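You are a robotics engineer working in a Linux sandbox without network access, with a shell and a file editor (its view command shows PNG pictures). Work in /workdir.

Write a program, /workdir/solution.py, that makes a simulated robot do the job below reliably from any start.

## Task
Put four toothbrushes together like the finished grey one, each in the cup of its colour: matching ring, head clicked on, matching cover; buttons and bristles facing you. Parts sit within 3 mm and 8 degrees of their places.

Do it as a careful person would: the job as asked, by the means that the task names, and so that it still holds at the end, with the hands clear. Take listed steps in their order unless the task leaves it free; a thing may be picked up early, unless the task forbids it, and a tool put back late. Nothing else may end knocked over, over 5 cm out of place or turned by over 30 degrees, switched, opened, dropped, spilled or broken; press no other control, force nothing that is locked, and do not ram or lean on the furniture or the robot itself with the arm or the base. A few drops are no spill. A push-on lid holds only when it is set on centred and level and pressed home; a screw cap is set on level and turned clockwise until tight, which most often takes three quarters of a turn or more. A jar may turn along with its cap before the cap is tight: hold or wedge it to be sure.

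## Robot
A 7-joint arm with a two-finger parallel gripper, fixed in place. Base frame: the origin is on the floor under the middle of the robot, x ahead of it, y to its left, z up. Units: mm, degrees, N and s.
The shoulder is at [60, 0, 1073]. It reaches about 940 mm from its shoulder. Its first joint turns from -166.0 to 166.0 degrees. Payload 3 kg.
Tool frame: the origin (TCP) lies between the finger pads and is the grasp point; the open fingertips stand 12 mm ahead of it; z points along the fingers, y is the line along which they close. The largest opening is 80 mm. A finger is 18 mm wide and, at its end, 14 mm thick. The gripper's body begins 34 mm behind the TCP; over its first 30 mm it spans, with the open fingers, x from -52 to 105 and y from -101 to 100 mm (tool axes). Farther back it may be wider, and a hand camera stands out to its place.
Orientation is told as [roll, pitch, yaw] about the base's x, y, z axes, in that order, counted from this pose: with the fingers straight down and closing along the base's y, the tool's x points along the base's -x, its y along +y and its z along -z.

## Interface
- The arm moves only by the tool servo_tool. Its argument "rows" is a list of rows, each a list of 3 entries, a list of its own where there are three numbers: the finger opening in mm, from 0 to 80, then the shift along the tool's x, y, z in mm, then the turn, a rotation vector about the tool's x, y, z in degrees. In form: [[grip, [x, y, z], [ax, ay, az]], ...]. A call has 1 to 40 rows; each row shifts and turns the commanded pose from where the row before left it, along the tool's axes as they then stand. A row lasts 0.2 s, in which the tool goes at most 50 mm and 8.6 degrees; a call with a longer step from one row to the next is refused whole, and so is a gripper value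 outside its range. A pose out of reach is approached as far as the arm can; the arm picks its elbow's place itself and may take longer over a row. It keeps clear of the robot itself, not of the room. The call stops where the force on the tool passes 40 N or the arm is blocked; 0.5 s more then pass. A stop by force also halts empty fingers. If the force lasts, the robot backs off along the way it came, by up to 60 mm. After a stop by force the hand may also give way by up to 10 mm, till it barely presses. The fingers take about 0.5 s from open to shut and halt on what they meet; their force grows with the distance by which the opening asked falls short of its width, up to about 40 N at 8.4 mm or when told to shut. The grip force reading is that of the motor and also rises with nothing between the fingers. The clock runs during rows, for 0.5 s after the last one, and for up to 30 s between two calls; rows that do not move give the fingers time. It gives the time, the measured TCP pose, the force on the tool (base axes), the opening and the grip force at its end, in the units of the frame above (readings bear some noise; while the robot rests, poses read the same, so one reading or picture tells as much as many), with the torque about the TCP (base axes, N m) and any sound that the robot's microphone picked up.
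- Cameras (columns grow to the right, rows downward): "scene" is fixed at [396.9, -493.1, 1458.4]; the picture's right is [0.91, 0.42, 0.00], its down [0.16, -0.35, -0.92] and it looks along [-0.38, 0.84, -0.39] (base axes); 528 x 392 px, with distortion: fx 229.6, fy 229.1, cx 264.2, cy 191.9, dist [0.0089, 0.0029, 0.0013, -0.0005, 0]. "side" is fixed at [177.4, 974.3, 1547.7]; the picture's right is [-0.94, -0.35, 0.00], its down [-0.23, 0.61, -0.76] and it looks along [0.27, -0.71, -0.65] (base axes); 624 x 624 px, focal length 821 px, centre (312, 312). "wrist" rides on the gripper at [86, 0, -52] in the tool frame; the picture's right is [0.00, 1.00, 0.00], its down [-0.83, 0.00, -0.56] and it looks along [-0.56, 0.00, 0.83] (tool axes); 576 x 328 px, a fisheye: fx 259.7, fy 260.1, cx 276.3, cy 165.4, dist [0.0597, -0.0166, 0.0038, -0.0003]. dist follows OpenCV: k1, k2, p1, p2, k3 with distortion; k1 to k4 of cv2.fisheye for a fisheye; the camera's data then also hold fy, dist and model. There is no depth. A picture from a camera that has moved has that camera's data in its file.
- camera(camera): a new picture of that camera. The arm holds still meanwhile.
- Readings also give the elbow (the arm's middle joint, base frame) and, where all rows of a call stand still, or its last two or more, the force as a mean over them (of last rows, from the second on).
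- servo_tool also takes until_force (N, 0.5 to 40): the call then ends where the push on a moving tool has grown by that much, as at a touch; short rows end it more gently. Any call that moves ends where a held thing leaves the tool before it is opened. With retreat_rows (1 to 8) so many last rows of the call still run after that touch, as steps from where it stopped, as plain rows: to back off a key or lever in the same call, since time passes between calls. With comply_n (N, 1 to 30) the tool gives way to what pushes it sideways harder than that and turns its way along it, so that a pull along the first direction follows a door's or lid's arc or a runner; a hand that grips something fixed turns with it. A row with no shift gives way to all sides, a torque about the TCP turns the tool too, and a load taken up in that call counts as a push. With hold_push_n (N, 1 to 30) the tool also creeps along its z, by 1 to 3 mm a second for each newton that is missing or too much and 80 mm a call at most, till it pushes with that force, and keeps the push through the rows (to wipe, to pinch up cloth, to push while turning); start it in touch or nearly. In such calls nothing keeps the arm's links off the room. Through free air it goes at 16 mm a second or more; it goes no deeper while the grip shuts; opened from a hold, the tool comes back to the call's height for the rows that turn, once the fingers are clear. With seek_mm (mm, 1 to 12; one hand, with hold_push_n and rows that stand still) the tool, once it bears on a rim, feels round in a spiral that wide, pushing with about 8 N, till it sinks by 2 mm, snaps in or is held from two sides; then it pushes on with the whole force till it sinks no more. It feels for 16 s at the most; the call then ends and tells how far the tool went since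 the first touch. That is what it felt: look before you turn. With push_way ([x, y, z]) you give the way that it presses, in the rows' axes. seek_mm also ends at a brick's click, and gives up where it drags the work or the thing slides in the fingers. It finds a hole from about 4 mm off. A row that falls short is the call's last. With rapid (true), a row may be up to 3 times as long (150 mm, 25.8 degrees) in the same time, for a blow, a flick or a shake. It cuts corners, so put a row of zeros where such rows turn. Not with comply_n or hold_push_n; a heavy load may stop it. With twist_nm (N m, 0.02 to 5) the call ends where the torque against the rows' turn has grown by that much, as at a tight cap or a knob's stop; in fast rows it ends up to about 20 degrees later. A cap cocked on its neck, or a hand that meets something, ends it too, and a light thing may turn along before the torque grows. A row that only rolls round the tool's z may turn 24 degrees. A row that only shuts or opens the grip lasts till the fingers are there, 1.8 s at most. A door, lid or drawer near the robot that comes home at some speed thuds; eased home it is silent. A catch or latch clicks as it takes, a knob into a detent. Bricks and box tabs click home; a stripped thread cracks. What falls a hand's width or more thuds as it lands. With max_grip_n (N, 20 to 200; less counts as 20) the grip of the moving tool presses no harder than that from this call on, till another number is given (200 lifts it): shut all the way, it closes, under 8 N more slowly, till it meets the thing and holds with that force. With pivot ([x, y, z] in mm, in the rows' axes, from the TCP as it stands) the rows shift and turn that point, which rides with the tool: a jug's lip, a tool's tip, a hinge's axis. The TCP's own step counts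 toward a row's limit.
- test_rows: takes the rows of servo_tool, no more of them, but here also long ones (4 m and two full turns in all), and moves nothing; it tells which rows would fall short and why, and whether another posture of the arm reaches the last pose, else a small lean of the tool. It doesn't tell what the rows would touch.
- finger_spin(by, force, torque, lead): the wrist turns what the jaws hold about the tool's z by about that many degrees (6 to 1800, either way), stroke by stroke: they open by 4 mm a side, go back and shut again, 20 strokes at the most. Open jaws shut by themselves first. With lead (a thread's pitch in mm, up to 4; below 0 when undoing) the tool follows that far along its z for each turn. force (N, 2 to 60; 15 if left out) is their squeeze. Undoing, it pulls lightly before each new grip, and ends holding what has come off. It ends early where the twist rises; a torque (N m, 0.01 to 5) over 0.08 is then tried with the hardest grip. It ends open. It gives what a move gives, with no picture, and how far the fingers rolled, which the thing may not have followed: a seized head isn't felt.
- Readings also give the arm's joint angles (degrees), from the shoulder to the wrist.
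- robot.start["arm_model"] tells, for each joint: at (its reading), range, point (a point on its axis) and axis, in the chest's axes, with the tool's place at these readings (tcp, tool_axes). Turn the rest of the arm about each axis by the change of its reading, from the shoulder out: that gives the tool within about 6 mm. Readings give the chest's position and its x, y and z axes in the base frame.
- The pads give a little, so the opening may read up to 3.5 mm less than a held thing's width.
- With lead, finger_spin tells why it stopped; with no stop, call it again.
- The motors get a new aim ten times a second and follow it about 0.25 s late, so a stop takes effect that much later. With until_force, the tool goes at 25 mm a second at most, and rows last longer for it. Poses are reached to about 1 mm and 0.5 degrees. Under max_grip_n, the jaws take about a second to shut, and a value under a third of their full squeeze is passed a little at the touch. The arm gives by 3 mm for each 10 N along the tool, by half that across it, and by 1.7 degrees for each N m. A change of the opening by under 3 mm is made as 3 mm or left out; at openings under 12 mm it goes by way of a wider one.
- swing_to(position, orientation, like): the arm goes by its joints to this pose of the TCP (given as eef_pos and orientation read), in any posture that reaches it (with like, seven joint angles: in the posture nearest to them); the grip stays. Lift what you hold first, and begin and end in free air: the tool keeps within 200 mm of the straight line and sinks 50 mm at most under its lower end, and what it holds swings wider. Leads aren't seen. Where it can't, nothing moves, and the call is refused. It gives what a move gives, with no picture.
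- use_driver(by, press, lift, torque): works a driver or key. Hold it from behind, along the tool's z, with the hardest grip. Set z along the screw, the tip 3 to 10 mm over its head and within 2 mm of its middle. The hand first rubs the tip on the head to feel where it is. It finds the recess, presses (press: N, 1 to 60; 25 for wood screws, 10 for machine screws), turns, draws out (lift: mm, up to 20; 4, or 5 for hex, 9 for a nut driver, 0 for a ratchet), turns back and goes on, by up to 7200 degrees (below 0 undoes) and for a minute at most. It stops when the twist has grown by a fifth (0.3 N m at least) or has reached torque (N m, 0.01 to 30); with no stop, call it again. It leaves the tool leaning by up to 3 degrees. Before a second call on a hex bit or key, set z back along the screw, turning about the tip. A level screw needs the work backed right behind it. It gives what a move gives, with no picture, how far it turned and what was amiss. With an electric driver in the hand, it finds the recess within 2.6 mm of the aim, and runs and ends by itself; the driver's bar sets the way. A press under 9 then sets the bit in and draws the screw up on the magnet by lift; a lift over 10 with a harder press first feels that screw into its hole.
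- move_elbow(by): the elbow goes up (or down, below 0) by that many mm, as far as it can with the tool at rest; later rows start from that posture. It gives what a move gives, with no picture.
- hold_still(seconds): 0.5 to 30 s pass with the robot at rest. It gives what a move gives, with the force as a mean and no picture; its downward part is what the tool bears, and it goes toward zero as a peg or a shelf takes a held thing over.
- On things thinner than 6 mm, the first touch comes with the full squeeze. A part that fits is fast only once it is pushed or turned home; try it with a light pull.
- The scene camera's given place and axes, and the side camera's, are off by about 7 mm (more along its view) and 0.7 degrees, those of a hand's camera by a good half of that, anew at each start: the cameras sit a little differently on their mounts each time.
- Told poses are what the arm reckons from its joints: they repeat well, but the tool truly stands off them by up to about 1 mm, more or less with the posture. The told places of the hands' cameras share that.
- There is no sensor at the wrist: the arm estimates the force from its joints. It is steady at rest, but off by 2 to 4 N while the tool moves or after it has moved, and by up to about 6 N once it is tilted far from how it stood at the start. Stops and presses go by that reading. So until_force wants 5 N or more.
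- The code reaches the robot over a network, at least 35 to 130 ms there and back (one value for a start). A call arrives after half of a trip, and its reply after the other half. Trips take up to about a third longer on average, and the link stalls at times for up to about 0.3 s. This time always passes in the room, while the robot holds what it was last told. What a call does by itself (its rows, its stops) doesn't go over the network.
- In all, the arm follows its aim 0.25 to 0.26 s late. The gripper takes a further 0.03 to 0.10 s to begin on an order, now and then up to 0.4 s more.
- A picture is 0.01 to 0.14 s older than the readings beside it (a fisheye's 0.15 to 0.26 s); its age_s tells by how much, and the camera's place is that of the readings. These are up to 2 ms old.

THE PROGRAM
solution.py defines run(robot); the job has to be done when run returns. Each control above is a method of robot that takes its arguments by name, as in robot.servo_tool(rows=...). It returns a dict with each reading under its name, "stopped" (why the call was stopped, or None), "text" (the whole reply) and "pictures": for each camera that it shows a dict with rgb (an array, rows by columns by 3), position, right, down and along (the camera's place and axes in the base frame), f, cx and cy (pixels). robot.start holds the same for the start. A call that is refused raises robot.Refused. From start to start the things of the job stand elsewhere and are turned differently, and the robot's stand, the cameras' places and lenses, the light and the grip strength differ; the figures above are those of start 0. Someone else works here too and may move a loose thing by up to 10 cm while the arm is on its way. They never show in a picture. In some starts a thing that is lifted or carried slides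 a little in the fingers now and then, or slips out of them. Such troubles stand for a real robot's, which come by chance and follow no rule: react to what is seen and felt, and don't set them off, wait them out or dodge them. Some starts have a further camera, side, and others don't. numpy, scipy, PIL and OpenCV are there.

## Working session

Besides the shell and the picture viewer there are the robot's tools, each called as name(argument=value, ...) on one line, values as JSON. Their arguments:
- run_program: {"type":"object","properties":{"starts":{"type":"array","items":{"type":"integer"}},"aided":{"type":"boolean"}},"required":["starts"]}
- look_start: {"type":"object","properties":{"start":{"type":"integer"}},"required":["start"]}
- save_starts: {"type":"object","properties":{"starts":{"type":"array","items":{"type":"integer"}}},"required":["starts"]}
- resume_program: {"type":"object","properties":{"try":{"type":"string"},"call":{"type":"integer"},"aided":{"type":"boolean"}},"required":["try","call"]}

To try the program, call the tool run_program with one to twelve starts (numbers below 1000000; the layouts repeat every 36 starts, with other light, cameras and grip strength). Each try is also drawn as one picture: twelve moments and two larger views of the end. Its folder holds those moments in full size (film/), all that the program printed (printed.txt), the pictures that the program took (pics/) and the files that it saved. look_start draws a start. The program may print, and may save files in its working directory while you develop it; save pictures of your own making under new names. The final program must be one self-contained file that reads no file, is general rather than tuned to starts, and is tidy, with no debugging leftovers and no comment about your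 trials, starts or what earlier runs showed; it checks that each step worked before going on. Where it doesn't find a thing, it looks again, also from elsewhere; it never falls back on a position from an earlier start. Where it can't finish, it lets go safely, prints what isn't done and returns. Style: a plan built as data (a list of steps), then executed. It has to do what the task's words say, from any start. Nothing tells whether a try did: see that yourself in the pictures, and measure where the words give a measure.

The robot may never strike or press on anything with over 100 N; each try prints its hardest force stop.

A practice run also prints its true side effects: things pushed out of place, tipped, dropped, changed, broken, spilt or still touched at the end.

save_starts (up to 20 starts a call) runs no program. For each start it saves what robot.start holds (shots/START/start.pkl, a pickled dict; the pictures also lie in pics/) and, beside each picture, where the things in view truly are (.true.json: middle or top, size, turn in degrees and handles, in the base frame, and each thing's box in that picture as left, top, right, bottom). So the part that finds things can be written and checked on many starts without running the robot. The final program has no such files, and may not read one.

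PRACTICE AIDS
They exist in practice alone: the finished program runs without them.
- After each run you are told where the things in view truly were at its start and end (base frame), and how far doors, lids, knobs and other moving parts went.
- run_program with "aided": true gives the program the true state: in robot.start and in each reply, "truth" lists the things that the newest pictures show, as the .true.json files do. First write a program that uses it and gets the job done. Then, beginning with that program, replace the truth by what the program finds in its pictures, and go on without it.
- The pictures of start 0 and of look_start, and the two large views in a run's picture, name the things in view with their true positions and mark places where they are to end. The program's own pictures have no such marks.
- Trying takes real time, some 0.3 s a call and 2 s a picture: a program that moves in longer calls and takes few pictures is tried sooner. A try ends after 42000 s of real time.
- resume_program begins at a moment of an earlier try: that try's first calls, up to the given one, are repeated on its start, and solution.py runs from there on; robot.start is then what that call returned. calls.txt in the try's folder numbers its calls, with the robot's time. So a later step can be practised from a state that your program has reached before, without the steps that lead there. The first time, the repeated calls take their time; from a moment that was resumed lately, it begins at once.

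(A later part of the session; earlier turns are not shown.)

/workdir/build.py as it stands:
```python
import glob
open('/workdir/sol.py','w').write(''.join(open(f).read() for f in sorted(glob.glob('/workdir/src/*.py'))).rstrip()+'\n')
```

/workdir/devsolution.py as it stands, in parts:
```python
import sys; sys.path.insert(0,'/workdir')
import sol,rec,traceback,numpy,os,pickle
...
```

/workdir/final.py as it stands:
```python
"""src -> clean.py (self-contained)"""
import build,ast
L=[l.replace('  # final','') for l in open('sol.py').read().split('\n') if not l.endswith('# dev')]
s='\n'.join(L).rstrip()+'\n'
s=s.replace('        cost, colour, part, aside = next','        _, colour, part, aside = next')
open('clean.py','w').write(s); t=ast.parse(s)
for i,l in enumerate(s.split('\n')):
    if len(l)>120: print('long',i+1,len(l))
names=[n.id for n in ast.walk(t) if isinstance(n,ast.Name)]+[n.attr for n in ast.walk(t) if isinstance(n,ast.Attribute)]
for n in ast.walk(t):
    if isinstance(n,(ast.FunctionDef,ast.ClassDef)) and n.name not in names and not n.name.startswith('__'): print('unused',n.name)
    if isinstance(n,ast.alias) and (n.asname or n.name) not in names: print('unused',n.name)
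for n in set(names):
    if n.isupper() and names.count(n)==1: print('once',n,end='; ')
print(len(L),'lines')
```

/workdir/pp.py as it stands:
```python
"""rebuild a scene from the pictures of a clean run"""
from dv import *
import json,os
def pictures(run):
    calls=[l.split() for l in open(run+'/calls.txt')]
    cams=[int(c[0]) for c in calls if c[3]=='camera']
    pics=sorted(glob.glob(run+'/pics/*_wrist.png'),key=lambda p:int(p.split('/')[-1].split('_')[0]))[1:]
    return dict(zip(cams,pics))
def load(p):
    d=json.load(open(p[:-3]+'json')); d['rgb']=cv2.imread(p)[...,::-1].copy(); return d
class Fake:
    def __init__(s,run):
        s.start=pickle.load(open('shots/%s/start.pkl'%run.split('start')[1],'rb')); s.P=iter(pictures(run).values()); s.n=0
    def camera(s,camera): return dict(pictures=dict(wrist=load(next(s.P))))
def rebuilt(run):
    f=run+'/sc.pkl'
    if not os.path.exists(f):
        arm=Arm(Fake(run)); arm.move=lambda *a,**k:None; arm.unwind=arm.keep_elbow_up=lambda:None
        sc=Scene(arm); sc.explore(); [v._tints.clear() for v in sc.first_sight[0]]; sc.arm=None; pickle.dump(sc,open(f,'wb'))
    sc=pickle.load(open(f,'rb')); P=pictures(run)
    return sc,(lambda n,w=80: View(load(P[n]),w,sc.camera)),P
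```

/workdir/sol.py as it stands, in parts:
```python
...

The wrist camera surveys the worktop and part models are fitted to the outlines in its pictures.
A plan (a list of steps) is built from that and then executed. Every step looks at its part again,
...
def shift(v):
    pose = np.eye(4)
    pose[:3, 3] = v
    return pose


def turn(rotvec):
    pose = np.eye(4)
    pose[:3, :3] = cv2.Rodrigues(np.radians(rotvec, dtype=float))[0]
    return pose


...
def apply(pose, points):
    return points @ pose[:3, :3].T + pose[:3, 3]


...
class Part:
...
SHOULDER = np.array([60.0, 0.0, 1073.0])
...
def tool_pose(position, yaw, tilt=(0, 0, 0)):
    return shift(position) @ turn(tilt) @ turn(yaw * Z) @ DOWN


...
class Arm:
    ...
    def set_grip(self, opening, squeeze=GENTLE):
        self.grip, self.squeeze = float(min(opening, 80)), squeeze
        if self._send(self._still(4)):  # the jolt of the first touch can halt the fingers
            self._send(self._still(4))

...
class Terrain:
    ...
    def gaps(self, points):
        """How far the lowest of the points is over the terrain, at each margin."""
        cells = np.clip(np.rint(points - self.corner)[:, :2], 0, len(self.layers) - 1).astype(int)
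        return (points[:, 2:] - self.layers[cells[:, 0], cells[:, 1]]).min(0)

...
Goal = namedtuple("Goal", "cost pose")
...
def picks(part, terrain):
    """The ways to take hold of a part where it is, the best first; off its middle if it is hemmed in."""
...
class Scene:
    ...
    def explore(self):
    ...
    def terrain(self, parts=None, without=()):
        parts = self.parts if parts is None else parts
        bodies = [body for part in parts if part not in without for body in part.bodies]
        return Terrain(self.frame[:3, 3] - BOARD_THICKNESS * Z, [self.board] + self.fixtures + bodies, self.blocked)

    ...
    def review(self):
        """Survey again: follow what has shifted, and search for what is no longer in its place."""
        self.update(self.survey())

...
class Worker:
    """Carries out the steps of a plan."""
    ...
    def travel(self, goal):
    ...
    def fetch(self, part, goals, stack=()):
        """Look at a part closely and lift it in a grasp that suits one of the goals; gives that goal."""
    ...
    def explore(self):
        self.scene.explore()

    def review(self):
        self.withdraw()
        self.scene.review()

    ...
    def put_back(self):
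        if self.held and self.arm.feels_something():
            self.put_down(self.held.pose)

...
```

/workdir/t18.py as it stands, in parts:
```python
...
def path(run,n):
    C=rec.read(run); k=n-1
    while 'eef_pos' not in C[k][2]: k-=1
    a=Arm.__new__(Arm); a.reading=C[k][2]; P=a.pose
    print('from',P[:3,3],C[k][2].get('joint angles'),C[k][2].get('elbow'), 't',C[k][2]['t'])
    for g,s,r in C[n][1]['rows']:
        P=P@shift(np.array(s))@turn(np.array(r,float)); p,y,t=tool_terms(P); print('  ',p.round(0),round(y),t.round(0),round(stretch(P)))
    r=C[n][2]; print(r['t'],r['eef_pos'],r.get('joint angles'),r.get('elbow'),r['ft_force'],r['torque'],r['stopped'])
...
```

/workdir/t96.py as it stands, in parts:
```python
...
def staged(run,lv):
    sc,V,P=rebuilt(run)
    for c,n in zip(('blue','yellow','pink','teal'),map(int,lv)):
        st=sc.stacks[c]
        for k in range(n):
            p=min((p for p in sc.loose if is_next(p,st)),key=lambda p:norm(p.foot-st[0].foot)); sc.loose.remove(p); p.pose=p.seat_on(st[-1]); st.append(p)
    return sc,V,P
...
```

```bash
cd /workdir && cat > e12.py <<'EOF'
# dev only: how far does a cover bounce when it is simply let go at a height?
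import sys; sys.path.insert(0,'/workdir')
import sol,rec,numpy as np
from sol import *
def run(robot):
    out=sys.stdout; sys.stdout=open('log.txt','w',buffering=1)
    class R:
        n=0
        def __getattr__(s,k): return getattr(robot,k)
    w=Worker(R()); w.explore(); sc=w.scene; F=inv(sc.frame)
    rng=np.random.default_rng(int(robot.start['pictures']['wrist']['rgb'].sum()))
    def covers():
        T=robot.camera(camera='scene')['truth']; return [apply(F,np.array(t['centre'],float)) for t in T if 'cover' in t['name'] and 'centre' in t]
    res=open('drops.txt','w',buffering=1)
    for k in range(12):
        cs=[p for p in sc.loose if p.kind=='cover']
        if not cs: break
        p=cs[rng.integers(len(cs))]
        try:
            w.fetch(p,lambda:[Goal(0,p.pose)])
            h=rng.choice([100,150,200,250]); at=np.array([rng.uniform(20,120),-110,h])
            goal=tool_pose(apply(sc.frame,at),rng.uniform(30,130),np.append(rng.uniform(-20,20,2),0))
            w.travel(goal); a=covers()
            w.arm.set_grip(w.arm.opening+8); w.held=None; robot.hold_still(seconds=1); b=covers()
            new=[c for c in b if not any(norm(c-d)<2 for d in a)]
            print(h,at.round(),[( (c-at*(1,1,0)).round().tolist(), round(norm((c-at)[:2]))) for c in new],file=res)
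            w.review()
        except Setback as e:
            print('setback',e,file=res)
            try: w.put_back(); w.review()
            except Setback: pass
EOF
cp e12.py solution.py
```

```text
(no output)
```

run_program(starts=[3,5,6,7], aided=true)

```text
start 3: the program ran to its end; ended at 1026 s after 597 calls; force stops 0; side effects: tb cover teal on the floor; tb cover pink on the floor; tb cover blue on the floor; picture: runs/067_start3/film.png
truly, at the start (base frame, mm): toothbrush handle middle [484.0, 508.0, 950.0], turned -45.0 degrees; marker ring middle [401.0, 421.0, 872.0], turned -150.0 degrees; bristle cover middle [306.0, 385.0, 874.0], turned 72.0 degrees; toothbrush handle middle [444.0, 547.0, 950.0], turned -45.0 degrees; marker ring middle [652.0, 371.0, 864.0], turned 60.0 degrees; bristle cover middle [407.0, 307.0, 874.0], turned -110.0 degrees; toothbrush handle middle [404.0, 587.0, 950.0], turned -45.0 degrees; marker ring middle [526.0, 211.0, 864.0], turned 101.0 degrees; bristle cover middle [349.0, 350.0, 874.0], turned -98.0 degrees; toothbrush handle middle [523.0, 468.0, 950.0], turned -45.0 degrees; marker ring middle [258.0, 500.0, 864.0], turned -176.0 degrees; bristle cover middle [292.0, 454.0, 882.0], turned 160.0 degrees; brush head middle [366.0, 548.0, 910.0], turned -45.0 degrees; brush head middle [405.0, 509.0, 910.0], turned -45.0 degrees; brush head middle [445.0, 469.0, 910.0], turned -45.0 degrees; brush head middle [485.0, 430.0, 910.0], turned -45.0 degrees
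truly, at the end (base frame, mm): toothbrush handle middle [484.0, 508.0, 950.0], turned -45.0 degrees; marker ring middle [401.0, 421.0, 872.0], turned -150.0 degrees; bristle cover middle [-271.0, 640.0, 9.0], turned 106.0 degrees; toothbrush handle middle [444.0, 547.0, 950.0], turned -45.0 degrees; marker ring middle [652.0, 371.0, 864.0], turned 60.0 degrees; bristle cover middle [-1636.0, -694.0, 10.0], turned -57.0 degrees; toothbrush handle middle [404.0, 587.0, 950.0], turned -45.0 degrees; marker ring middle [527.0, 214.0, 864.0], turned 101.0 degrees; bristle cover middle [856.0, 387.0, 870.0], turned 94.0 degrees; toothbrush handle middle [523.0, 468.0, 950.0], turned -45.0 degrees; marker ring middle [258.0, 500.0, 864.0], turned -176.0 degrees; bristle cover middle [333.0, 374.0, 9.0], turned -155.0 degrees; brush head middle [366.0, 548.0, 910.0], turned -45.0 degrees; brush head middle [405.0, 509.0, 910.0], turned -45.0 degrees; brush head middle [445.0, 469.0, 910.0], turned -45.0 degrees; brush head middle [485.0, 430.0, 910.0], turned -45.0 degrees

start 5: the program ran to its end; ended at 872 s after 526 calls; force stops 0; side effects: tb cover pink on the floor; tb cover yellow on the floor; tb cover blue on the floor; picture: runs/067_start5/film.png
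truly, at the start (base frame, mm): toothbrush handle middle [552.0, 440.0, 950.0], turned -43.0 degrees; marker ring middle [462.0, 400.0, 872.0], turned 12.0 degrees; bristle cover middle [401.0, 443.0, 882.0], turned 32.0 degrees; toothbrush handle middle [511.0, 478.0, 950.0], turned -43.0 degrees; marker ring middle [397.0, 388.0, 872.0], turned -25.0 degrees; bristle cover middle [358.0, 330.0, 874.0], turned -66.0 degrees; toothbrush handle middle [470.0, 517.0, 950.0], turned -43.0 degrees; marker ring middle [519.0, 239.0, 864.0], turned -75.0 degrees; bristle cover middle [433.0, 351.0, 882.0], turned -33.0 degrees; toothbrush handle middle [593.0, 402.0, 950.0], turned -43.0 degrees; marker ring middle [562.0, 189.0, 864.0], turned 180.0 degrees; bristle cover middle [674.0, 328.0, 874.0], turned 169.0 degrees; brush head middle [433.0, 477.0, 910.0], turned -43.0 degrees; brush head middle [474.0, 439.0, 910.0], turned -43.0 degrees; brush head middle [515.0, 400.0, 910.0], turned -43.0 degrees; brush head middle [556.0, 362.0, 910.0], turned -43.0 degrees
truly, at the end (base frame, mm): toothbrush handle middle [552.0, 440.0, 950.0], turned -43.0 degrees; marker ring middle [462.0, 400.0, 872.0], turned 12.0 degrees; bristle cover middle [632.0, 371.0, 874.0], turned 48.0 degrees; toothbrush handle middle [511.0, 478.0, 950.0], turned -43.0 degrees; marker ring middle [397.0, 388.0, 872.0], turned -25.0 degrees; bristle cover middle [-485.0, -240.0, 9.0], turned -23.0 degrees; toothbrush handle middle [470.0, 517.0, 950.0], turned -43.0 degrees; marker ring middle [494.0, 234.0, 864.0], turned -117.0 degrees; bristle cover middle [828.0, -116.0, 10.0], turned 123.0 degrees; toothbrush handle middle [593.0, 402.0, 950.0], turned -43.0 degrees; marker ring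 middle [562.0, 189.0, 864.0], turned 180.0 degrees; bristle cover middle [-359.0, 21.0, 10.0], turned -37.0 degrees; brush head middle [433.0, 477.0, 910.0], turned -43.0 degrees; brush head middle [474.0, 439.0, 910.0], turned -43.0 degrees; brush head middle [515.0, 400.0, 910.0], turned -43.0 degrees; brush head middle [556.0, 362.0, 910.0], turned -43.0 degrees

start 6: the program ran to its end; ended at 968 s after 551 calls; force stops 0; side effects: tb cover teal on the floor; tb cover pink on the floor; tb cover blue on the floor; picture: runs/067_start6/film.png
truly, at the start (base frame, mm): toothbrush handle middle [609.0, 506.0, 950.0], turned -45.0 degrees; marker ring middle [445.0, 385.0, 864.0], turned -85.0 degrees; bristle cover middle [605.0, 312.0, 874.0], turned 148.0 degrees; toothbrush handle middle [569.0, 545.0, 950.0], turned -45.0 degrees; marker ring middle [716.0, 417.0, 864.0], turned 54.0 degrees; bristle cover middle [461.0, 441.0, 882.0], turned -14.0 degrees; toothbrush handle middle [530.0, 585.0, 950.0], turned -45.0 degrees; marker ring middle [582.0, 273.0, 864.0], turned 66.0 degrees; bristle cover middle [653.0, 221.0, 874.0], turned 138.0 degrees; toothbrush handle middle [648.0, 466.0, 950.0], turned -45.0 degrees; marker ring middle [499.0, 350.0, 864.0], turned -2.0 degrees; bristle cover middle [394.0, 455.0, 874.0], turned -65.0 degrees; brush head middle [491.0, 546.0, 910.0], turned -45.0 degrees; brush head middle [531.0, 507.0, 910.0], turned -45.0 degrees; brush head middle [570.0, 467.0, 910.0], turned -45.0 degrees; brush head middle [610.0, 427.0, 910.0], turned -45.0 degrees
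truly, at the end (base frame, mm): toothbrush handle middle [609.0, 508.0, 950.0], turned -45.0 degrees; marker ring middle [445.0, 385.0, 864.0], turned -85.0 degrees; bristle cover middle [15.0, -343.0, 10.0], turned 107.0 degrees; toothbrush handle middle [569.0, 547.0, 950.0], turned -45.0 degrees; marker ring middle [716.0, 417.0, 864.0], turned 54.0 degrees; bristle cover middle [460.0, 353.0, 10.0], turned 112.0 degrees; toothbrush handle middle [529.0, 586.0, 950.0], turned -45.0 degrees; marker ring middle [581.0, 269.0, 864.0], turned 63.0 degrees; bristle cover middle [196.0, -44.0, 55.0], turned 53.0 degrees; toothbrush handle middle [649.0, 468.0, 950.0], turned -45.0 degrees; marker ring middle [499.0, 350.0, 864.0], turned -2.0 degrees; bristle cover middle [642.0, 166.0, 10.0], turned -62.0 degrees; brush head middle [491.0, 547.0, 910.0], turned -45.0 degrees; brush head middle [531.0, 508.0, 910.0], turned -45.0 degrees; brush head middle [571.0, 469.0, 910.0], turned -45.0 degrees; brush head middle [610.0, 429.0, 910.0], turned -45.0 degrees

start 7: the program ran to its end; ended at 921 s after 547 calls; force stops 0; side effects: tb cover teal on the floor; picture: runs/067_start7/film.png
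truly, at the start (base frame, mm): toothbrush handle middle [501.0, 627.0, 950.0], turned -42.0 degrees; marker ring middle [298.0, 539.0, 864.0], turned 84.0 degrees; bristle cover middle [403.0, 436.0, 874.0], turned -38.0 degrees; toothbrush handle middle [459.0, 665.0, 950.0], turned -42.0 degrees; marker ring middle [486.0, 419.0, 864.0], turned 4.0 degrees; bristle cover middle [428.0, 474.0, 882.0], turned 136.0 degrees; toothbrush handle middle [418.0, 702.0, 950.0], turned -42.0 degrees; marker ring middle [455.0, 378.0, 864.0], turned 105.0 degrees; bristle cover middle [370.0, 459.0, 874.0], turned 51.0 degrees; toothbrush handle middle [543.0, 590.0, 950.0], turned -42.0 degrees; marker ring middle [324.0, 507.0, 864.0], turned 115.0 degrees; bristle cover middle [595.0, 546.0, 874.0], turned 12.0 degrees; brush head middle [381.0, 661.0, 910.0], turned -42.0 degrees; brush head middle [423.0, 624.0, 910.0], turned -42.0 degrees; brush head middle [465.0, 587.0, 910.0], turned -42.0 degrees; brush head middle [507.0, 549.0, 910.0], turned -42.0 degrees
truly, at the end (base frame, mm): toothbrush handle middle [501.0, 628.0, 950.0], turned -42.0 degrees; marker ring middle [298.0, 539.0, 864.0], turned 84.0 degrees; bristle cover middle [481.0, 123.0, 9.0], turned 19.0 degrees; toothbrush handle middle [459.0, 665.0, 950.0], turned -42.0 degrees; marker ring middle [467.0, 415.0, 864.0], turned -6.0 degrees; bristle cover middle [474.0, 450.0, 869.0], turned 40.0 degrees; toothbrush handle middle [418.0, 702.0, 950.0], turned -42.0 degrees; marker ring middle [455.0, 378.0, 864.0], turned 105.0 degrees; bristle cover middle [573.0, 751.0, 889.0], turned -63.0 degrees; toothbrush handle middle [543.0, 590.0, 950.0], turned -42.0 degrees; marker ring middle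 [324.0, 507.0, 864.0], turned 115.0 degrees; bristle cover middle [467.0, 570.0, 882.0], turned 85.0 degrees; brush head middle [381.0, 661.0, 910.0], turned -42.0 degrees; brush head middle [423.0, 624.0, 910.0], turned -42.0 degrees; brush head middle [465.0, 587.0, 910.0], turned -38.0 degrees; brush head middle [507.0, 550.0, 910.0], turned -42.0 degrees
```

```bash
cd /workdir && cp clean.py solution.py; cat runs/067*/drops.txt | sort -n
```

```text
setback it is not where it was
setback the arm fell short (out of reach)
setback the arm fell short (stopped in row 5: the held thing left the tool; the commanded pose is now the measured one)
setback the arm fell short (stopped in row 5: the held thing left the tool; the commanded pose is now the measured one)
setback the arm fell short (stopped in row 7: the held thing left the tool; the commanded pose is now the measured one)
setback there is no room to grasp it
setback there is no room to grasp it
setback there is no room to grasp it
setback there is no room to grasp it
setback there is no room to grasp it
setback there is no room to grasp it
setback there is no room to grasp it
100 [  33. -110.  100.] [([24.0, -4.0, 2.0], 24)]
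100 [  33. -110.  100.] [([95.0, -12.0, 1.0], 96)]
100 [  49. -110.  100.] [([0.0, 0.0, 2.0], 0)]
100 [  54. -110.  100.] [([31.0, -876.0, -858.0], 876)]
100 [  67. -110.  100.] [([-8.0, 13.0, 1.0], 15)]
100 [  73. -110.  100.] [([-60.0, 7.0, 1.0], 61), ([-165.0, -69.0, -858.0], 179)]
100 [  82. -110.  100.] [([68.0, -27.0, 2.0], 73)]
100 [  84. -110.  100.] [([137.0, -232.0, -859.0], 269)]
100 [  99. -110.  100.] [([-152.0, -6.0, 10.0], 152)]
150 [  23. -110.  150.] [([-17.0, 8.0, 1.0], 19)]
150 [  45. -110.  150.] [([-31.0, 159.0, 6.0], 162)]
150 [  59. -110.  150.] [([-72.0, 61.0, 9.0], 94)]
150 [  67. -110.  150.] [([101.0, -73.0, -858.0], 125)]
150 [  87. -110.  150.] [([-4.0, 33.0, 18.0], 33)]
150 [ 117. -110.  150.] [([-117.0, 11.0, 1.0], 117), ([-107.0, -68.0, 1.0], 127)]
200 [  27. -110.  200.] [([-29.0, 9.0, 1.0], 31), ([-5.0, 1.0, 1.0], 5)]
200 [  31. -110.  200.] [([13.0, -31.0, 2.0], 34), ([59.0, 35.0, 18.0], 68)]
200 [  33. -110.  200.] [([33.0, 1.0, 2.0], 33)]
200 [  46. -110.  200.] [([298.0, -68.0, 2.0], 306)]
200 [  78. -110.  200.] [([-110.0, 22.0, 10.0], 112)]
200 [  86. -110.  200.] [([-160.0, 13.0, 9.0], 161)]
200 [ 103. -110.  200.] [([186.0, 6.0, 2.0], 186)]
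250 [  22. -110.  250.] [([-107.0, 92.0, 14.0], 142)]
250 [  23. -110.  250.] [([-741.0, -289.0, -859.0], 796)]
250 [  35. -110.  250.] [([224.0, 327.0, 2.0], 396)]
250 [  39. -110.  250.] [([-141.0, 8.0, 14.0], 142)]
250 [  51. -110.  250.] [([-52.0, 8.0, 1.0], 52), ([-23.0, -5.0, 6.0], 23)]
250 [  53. -110.  250.] [([-118.0, -39.0, 1.0], 124)]
250 [  57. -110.  250.] [([13.0, 9.0, 2.0], 16), ([-160.0, -51.0, -859.0], 168)]
250 [  67. -110.  250.] [([-451.0, -1050.0, -859.0], 1143)]
250 [  72. -110.  250.] [([-543.0, -773.0, -858.0], 945)]
250 [  81. -110.  250.] [([-79.0, -537.0, -813.0], 542)]
250 [  93. -110.  250.] [([-838.0, -2197.0, -858.0], 2352)]
250 [  95. -110.  250.] [([395.0, -63.0, -858.0], 400)]
250 [ 111. -110.  250.] [([-239.0, 299.0, 21.0], 382)]
```

```bash
cd /workdir; ls runs/*/sc.pkl; ls shots | tr '\n' ' '; nproc; cat dv.py
```

```text
runs/010_start13/sc.pkl
runs/010_start19/sc.pkl
runs/010_start23/sc.pkl
runs/012_start3/sc.pkl
runs/013_start3/sc.pkl
runs/014_start5/sc.pkl
runs/014_start6/sc.pkl
runs/014_start7/sc.pkl
runs/014_start9/sc.pkl
runs/015_start11/sc.pkl
runs/015_start2/sc.pkl
runs/015_start7/sc.pkl
runs/015_start9/sc.pkl
runs/019_start11/sc.pkl
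runs/019_start2/sc.pkl
runs/019_start9/sc.pkl
runs/020_start0/sc.pkl
runs/020_start1/sc.pkl
runs/020_start19/sc.pkl
runs/020_start34/sc.pkl
runs/020_start8/sc.pkl
runs/022_start0/sc.pkl
runs/022_start1/sc.pkl
runs/022_start26/sc.pkl
runs/023_start10/sc.pkl
runs/023_start12/sc.pkl
runs/023_start14/sc.pkl
runs/023_start15/sc.pkl
runs/023_start16/sc.pkl
runs/023_start17/sc.pkl
runs/023_start4/sc.pkl
runs/023_start41/sc.pkl
runs/023_start42/sc.pkl
runs/023_start43/sc.pkl
runs/023_start47/sc.pkl
runs/023_start49/sc.pkl
runs/024_start12/sc.pkl
runs/024_start14/sc.pkl
runs/024_start15/sc.pkl
runs/024_start18/sc.pkl
runs/024_start20/sc.pkl
runs/024_start21/sc.pkl
runs/024_start47/sc.pkl
runs/024_start49/sc.pkl
runs/025_start24/sc.pkl
runs/025_start33/sc.pkl
runs/026_start22/sc.pkl
runs/026_start27/sc.pkl
runs/026_start30/sc.pkl
runs/027_start18/sc.pkl
runs/027_start20/sc.pkl
runs/027_start27/sc.pkl
runs/027_start3/sc.pkl
runs/027_start30/sc.pkl
runs/027_start35/sc.pkl
runs/028_start11/sc.pkl
runs/028_start26/sc.pkl
runs/028_start32/sc.pkl
runs/028_start35/sc.pkl
runs/028_start5/sc.pkl
runs/028_start9/sc.pkl
runs/029_start110/sc.pkl
runs/029_start112/sc.pkl
runs/029_start121/sc.pkl
runs/029_start124/sc.pkl
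runs/029_start125/sc.pkl
runs/057_start3081/sc.pkl
runs/057_start3086/sc.pkl
runs/063_start3092/sc.pkl
runs/063_start3095/sc.pkl
0 1 10 11 12 13 14 15 16 17 18 19 2 20 21 22 23 24 25 26 27 28 29 3 30 3081 3086 3087 3088 3089 3092 3095 3098 31 32 33 34 35 4 5 6 7 8 9 2
"""dev helpers on recordings"""
import build,sys,time,pickle,glob,rec
from sol import *
import sol
np.set_printoptions(suppress=True,linewidth=200,precision=2,legacy='1.25')
L=pickle.load(open('/workdir/layouts.pkl','rb'))
def cmp(p,s,truth=None):
    c=p.foot+p.axis*(165.5/2 if p.kind=='handle' else p.shape.size[2]/2)
    if p.kind=='head': c=c-p.pose[:3,1]*2.5
    T=[t for t in (truth or L[s%36]) if p.kind in t['name']]
    if not T: return c
    t=min(T,key=lambda t:norm(t['centre']-c)); return '%s tilt %.0f/%d yaw %.0f/%d'%((c-t['centre']).round(1),np.degrees(np.arccos(min(1,p.axis[2]))),t['tilt'],bearing(p.pose[:3,0]),t['yaw'])
def overlay(v,p,size=50,k=6,held=False,reach=2):
    c=v.project(p.centre); o=c-size/2
    im=cv2.warpAffine(v.rgb,np.array([[k,0,-o[0]*k],[0,k,-o[1]*k]],float),(int(size*k),int(size*k)),flags=cv2.INTER_CUBIC)
    for col,piece in [(p.tint,b) for b in p.shape.pieces+(p.shape.extras if p.tint=='pale' else [])]+[m[:2] for m in p.shape.marks if p.kind=='head' and facing(p,m,v)>.3]:
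        P,q,n=v.outline(apply(p.pose,piece)); e,ok=v.edges(q,n,col,reach); w=held|((P-p.foot)@p.axis>p.shape.hidden)
        for a,b,f,ww in zip(q,q+e[:,None]*n,ok,w):
            cv2.circle(im,((a-o)*k).astype(int),1,(255,255,255) if ww else (0,0,0),-1)
            if f and ww: cv2.circle(im,((b-o)*k).astype(int),1,(255,0,0),-1)
    return im
def save(rows,f='/workdir/v/s.png'):
    from PIL import Image
    rows=[np.hstack(r) if isinstance(r,list) else r for r in rows]; w=max(r.shape[1] for r in rows)
    Image.fromarray(np.vstack([np.pad(r,((0,0),(0,w-r.shape[1]),(0,0))) for r in rows])).save(f)
def scene(run,stop=None):
    sc=Scene(Arm(rec.Player(run,stop))); sc.seen=[]; look=sc.look
    def lk(): v=look(); v.n=sc.arm.robot.n; sc.seen.append(v); return v
    sc.look=lk; return sc
def hmap(t,k=1):
    H=t.layers[...,0]-t.layers.min(); im=cv2.applyColorMap(np.clip(16*H**.5,0,255).astype(np.uint8),cv2.COLORMAP_TURBO)[...,::-1]
    im=cv2.warpAffine(np.ascontiguousarray(im.transpose(1,0,2)[::-1]),cv2.getRotationMatrix2D((500,500),45,1),(1000,1000))[240:760,110:890]
    return cv2.resize(im,None,fx=k,fy=k)
def explored(run,fresh=False):
    """(scene after explore, {call: View}, calls)"""
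    import os; f=run+'/sc.pkl'
    if fresh or not os.path.exists(f):
        sc=scene(run); sc.explore(); del sc.look,sc.seen; [v._tints.clear() for v in sc.first_sight[0]]; sc.arm=None; pickle.dump(sc,open(f,'wb'))
    sc=pickle.load(open(f,'rb')); C=rec.read(run); V={}; w=80
    for i,(n,kw,r) in enumerate(C):
        w=r.get('gripper_width',w)
        if n=='camera': V[i]=View(r['pictures']['wrist'],w,sc.camera); V[i].truth=r.get('truth')
    return sc,V,C
def get(sc,name): return [p for p in sc.parts if str(p)==name][0]
def replay(run,stop):
    """the worker as it was when call `stop` was due (cached)"""
    import os; f=f'{run}/w{stop}.pkl'
    if not os.path.exists(f):
        keep=[]; init=Worker.__init__
        def spy(s,r): init(s,r); keep.append(s)
        Worker.__init__=spy
        if os.path.exists('hack.py'): exec(open('hack.py').read(),sol.__dict__)
        try: sol.run(rec.Player(run,stop))
        except rec.End as e: print('end',e)
        w=keep[0]; w.arm.robot=None; [v._tints.clear() for v in w.scene.first_sight[0]]; pickle.dump(w,open(f,'wb'))
    return pickle.load(open(f,'rb'))
def show(p,w,n=3): return [(round(x.cost),x.hold[:3,3].round(0),[(round(t[1]), round(norm(t[2]))) for t in [tool_terms(g@x.hold) for g in (p.pose,x.goal) if g is not None]]) for x in w[:n]]
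```

View /workdir/start0/pics/000_side.png

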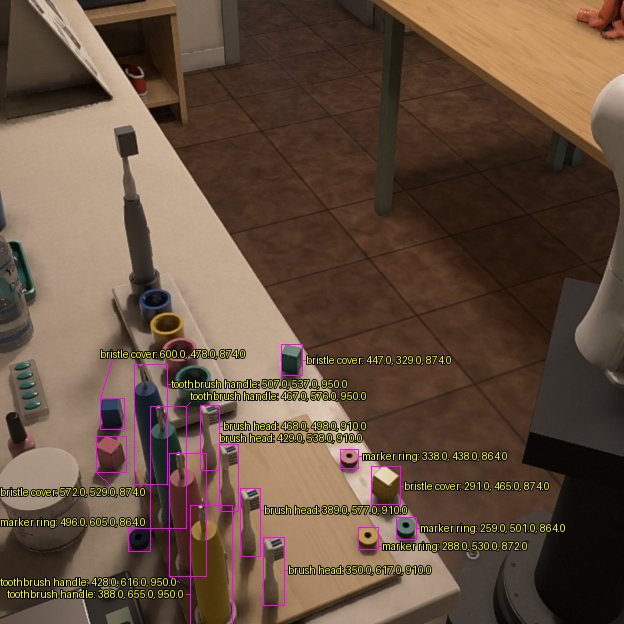

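```bash
cd /workdir && cat > t97.py <<'EOF'
# where can a fallen cover still be picked up, late in the job?
from t96 import *
rng=np.random.default_rng(0)
xs,ys=np.arange(-260,461,30),np.arange(-170,311,30)
maps=[]
for run in sys.argv[1:]:
    sc,V,P=staged(run,'4332'); sc.loose=[p for p in sc.loose if p.kind=='head']; T=sc.terrain(); M=np.zeros((len(ys),len(xs)))
    for i,y in enumerate(ys):
        for j,x in enumerate(xs):
            c=apply(sc.frame,np.array([x,y,0.])); c[2]-=T.gaps(c[None])[0]
            if c[2]>sc.frame[2,3]+30: M[i,j]=np.nan; continue
            p=Part('cover','pink',shift(c+9*Z)@turn(rng.uniform(0,360)*Z)@turn(90*Y)@shift(-14.4*Z))
            M[i,j]=bool(picks(p,T))
    print(run,'shoulder',apply(inv(sc.frame),SHOULDER).round())
    for y,r in list(zip(ys,M))[::-1]: print('%4d'%y,''.join('#' if v!=v else '.' if v else 'x' for v in r))
    maps.append(M)
pickle.dump((xs,ys,maps),open('recov.pkl','wb'))
EOF
timeout 570 python t97.py runs/063_start3092 runs/063_start3095 runs/057_start3081 runs/057_start3086
```

```text
(no output)
```

```bash
cd /workdir && sed -i 's/M\[i,j\]=bool(picks(p,T))/M[i,j]=norm((c-SHOULDER)[:2])<930 and any(True for q in list(pinches(p))[::2] for w in ways_to_pinch(p,q,0,T))/; s/np.arange(-260,461,30),np.arange(-170,311,30)/np.arange(-260,461,45),np.arange(-170,311,40)/' t97.py && (timeout 560 python -u t97.py runs/063_start3092 runs/063_start3095 > o1.txt 2>&1 & timeout 560 python -u t97.py runs/057_start3081 runs/057_start3086 > o2.txt 2>&1; wait); cat o1.txt o2.txt
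```

```text
runs/063_start3092 shoulder [ -26. -711.  206.]
 310 xxxxxxxxxxxxxxxxx
 270 xxxxxxxxxxxxxxxxx
 230 xxxx##xxxxxxx##xx
 190 xx#xx#xxxxxx#xxxx
 150 xxxx##x#xxxxxxxxx
 110 .xxxx#xxxxx#x#xxx
  70 .......xxxxxxxxxx
  30 ......xxxxxxxxxxx
 -10 .x.....xxxxxxxx..
 -50 ......x###xxx....
 -90 .......xxx.x.....
-130 .................
-170 .................
runs/063_start3095 shoulder [ -26. -712.  205.]
 310 xxxxxxxxxxxxxxxxx
 270 xxxxxxxxxxxxxxxxx
 230 xxxx##xxxxxxxxxxx
 190 xxxx##x#xxxxxxxxx
 150 xxxx##x#xxx#xx#xx
 110 ..xxx#xxxxx###xxx
  70 .......xxxxxxxxxx
  30 ......xxxxxxxxxxx
 -10 .x.....xxxxxxxx..
 -50 ......x##xxxx....
 -90 .......xxxx......
-130 .................
-170 .................
runs/057_start3081 shoulder [ -26. -563.  205.]
 310 xxxxxxxxxxxxxxxxx
 270 ....xx.xxxxxxxxxx
 230 ..xxxxxxxxxxxxxxx
 190 ...#x#xxxxx##xxxx
 150 ....##x#xxx####xx
 110 ....x#xxxxx#x#xxx
  70 ......xxxxxxxxx.x
  30 ......xxxxxxxx...
 -10 .......xxxxxxx...
 -50 ......x##xxxx....
 -90 .......xxxxx.....
-130 .................
-170 .................
runs/057_start3086 shoulder [ -77. -663.  205.]
 310 xxxxxxxxxxxxxxxxx
 270 xxxxxxxxxxxxxxxxx
 230 xxxxxxxxxx#xxxxxx
 190 x.x#x#xxxxxx#x#xx
 150 ..x.##x#xxx##xxxx
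 110 ...xx#xxxxx#x#xxx
  70 ...x....xxxxxxxxx
  30 ......xxxxxxxxxxx
 -10 .......xxxxxxx.xx
 -50 .......##xxxxx...
 -90 .......xxxx......
-130 .................
-170 .................
```

```bash
cd /workdir && sed -i 's/list(pinches(p))\[::2\]/pinches(p)/; s/np.arange(-260,461,45),np.arange(-170,311,40)/np.arange(-18,333,25),np.arange(-110,71,20)/' t97.py && (timeout 560 python -u t97.py runs/063_start3092 > o1.txt 2>&1 & timeout 560 python -u t97.py runs/057_start3081  > o2.txt 2>&1; wait); cat o1.txt o2.txt
```

```text
runs/063_start3092 shoulder [ -26. -711.  206.]
  70 ..xxxxxxxxxxxxx
  50 x.xxxxxxxxxxxxx
  30 .x.xxxxxxxxxxxx
  10 .xxxxxxxxxxxxxx
 -10 ..xxxxxxxxxxxxx
 -30 ..x#x#x#x#x#xx.
 -50 ..x#x#x#x#x#.x.
 -70 ...xxxxxx......
 -90 ...............
-110 ...............
runs/057_start3081 shoulder [ -26. -563.  205.]
  70 xxx...xxxxxxxxx
  50 x.....xxxxxxxxx
  30 x..xxxxxxxxxxxx
  10 .xxxxxxxxxxxxx.
 -10 ..xxxxxxxxxxxx.
 -30 ..x#x#x#x#x#x..
 -50 .xx#x#x#x#x#...
 -70 ....x.x.x......
 -90 ...x...........
-110 ...............
```

```bash
cd /workdir; python build.py && python final.py && cp clean.py solution.py && cmp solution.py runs/063_start3092/solution.py && echo same; ls hack.py
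```

```text
unused run
once MORPH_ELLIPSE; once MORPH_TOPHAT; once BORDER_REPLICATE; once INTER_LINEAR; 1831 lines
same
ls: cannot access 'hack.py': No such file or directory
```

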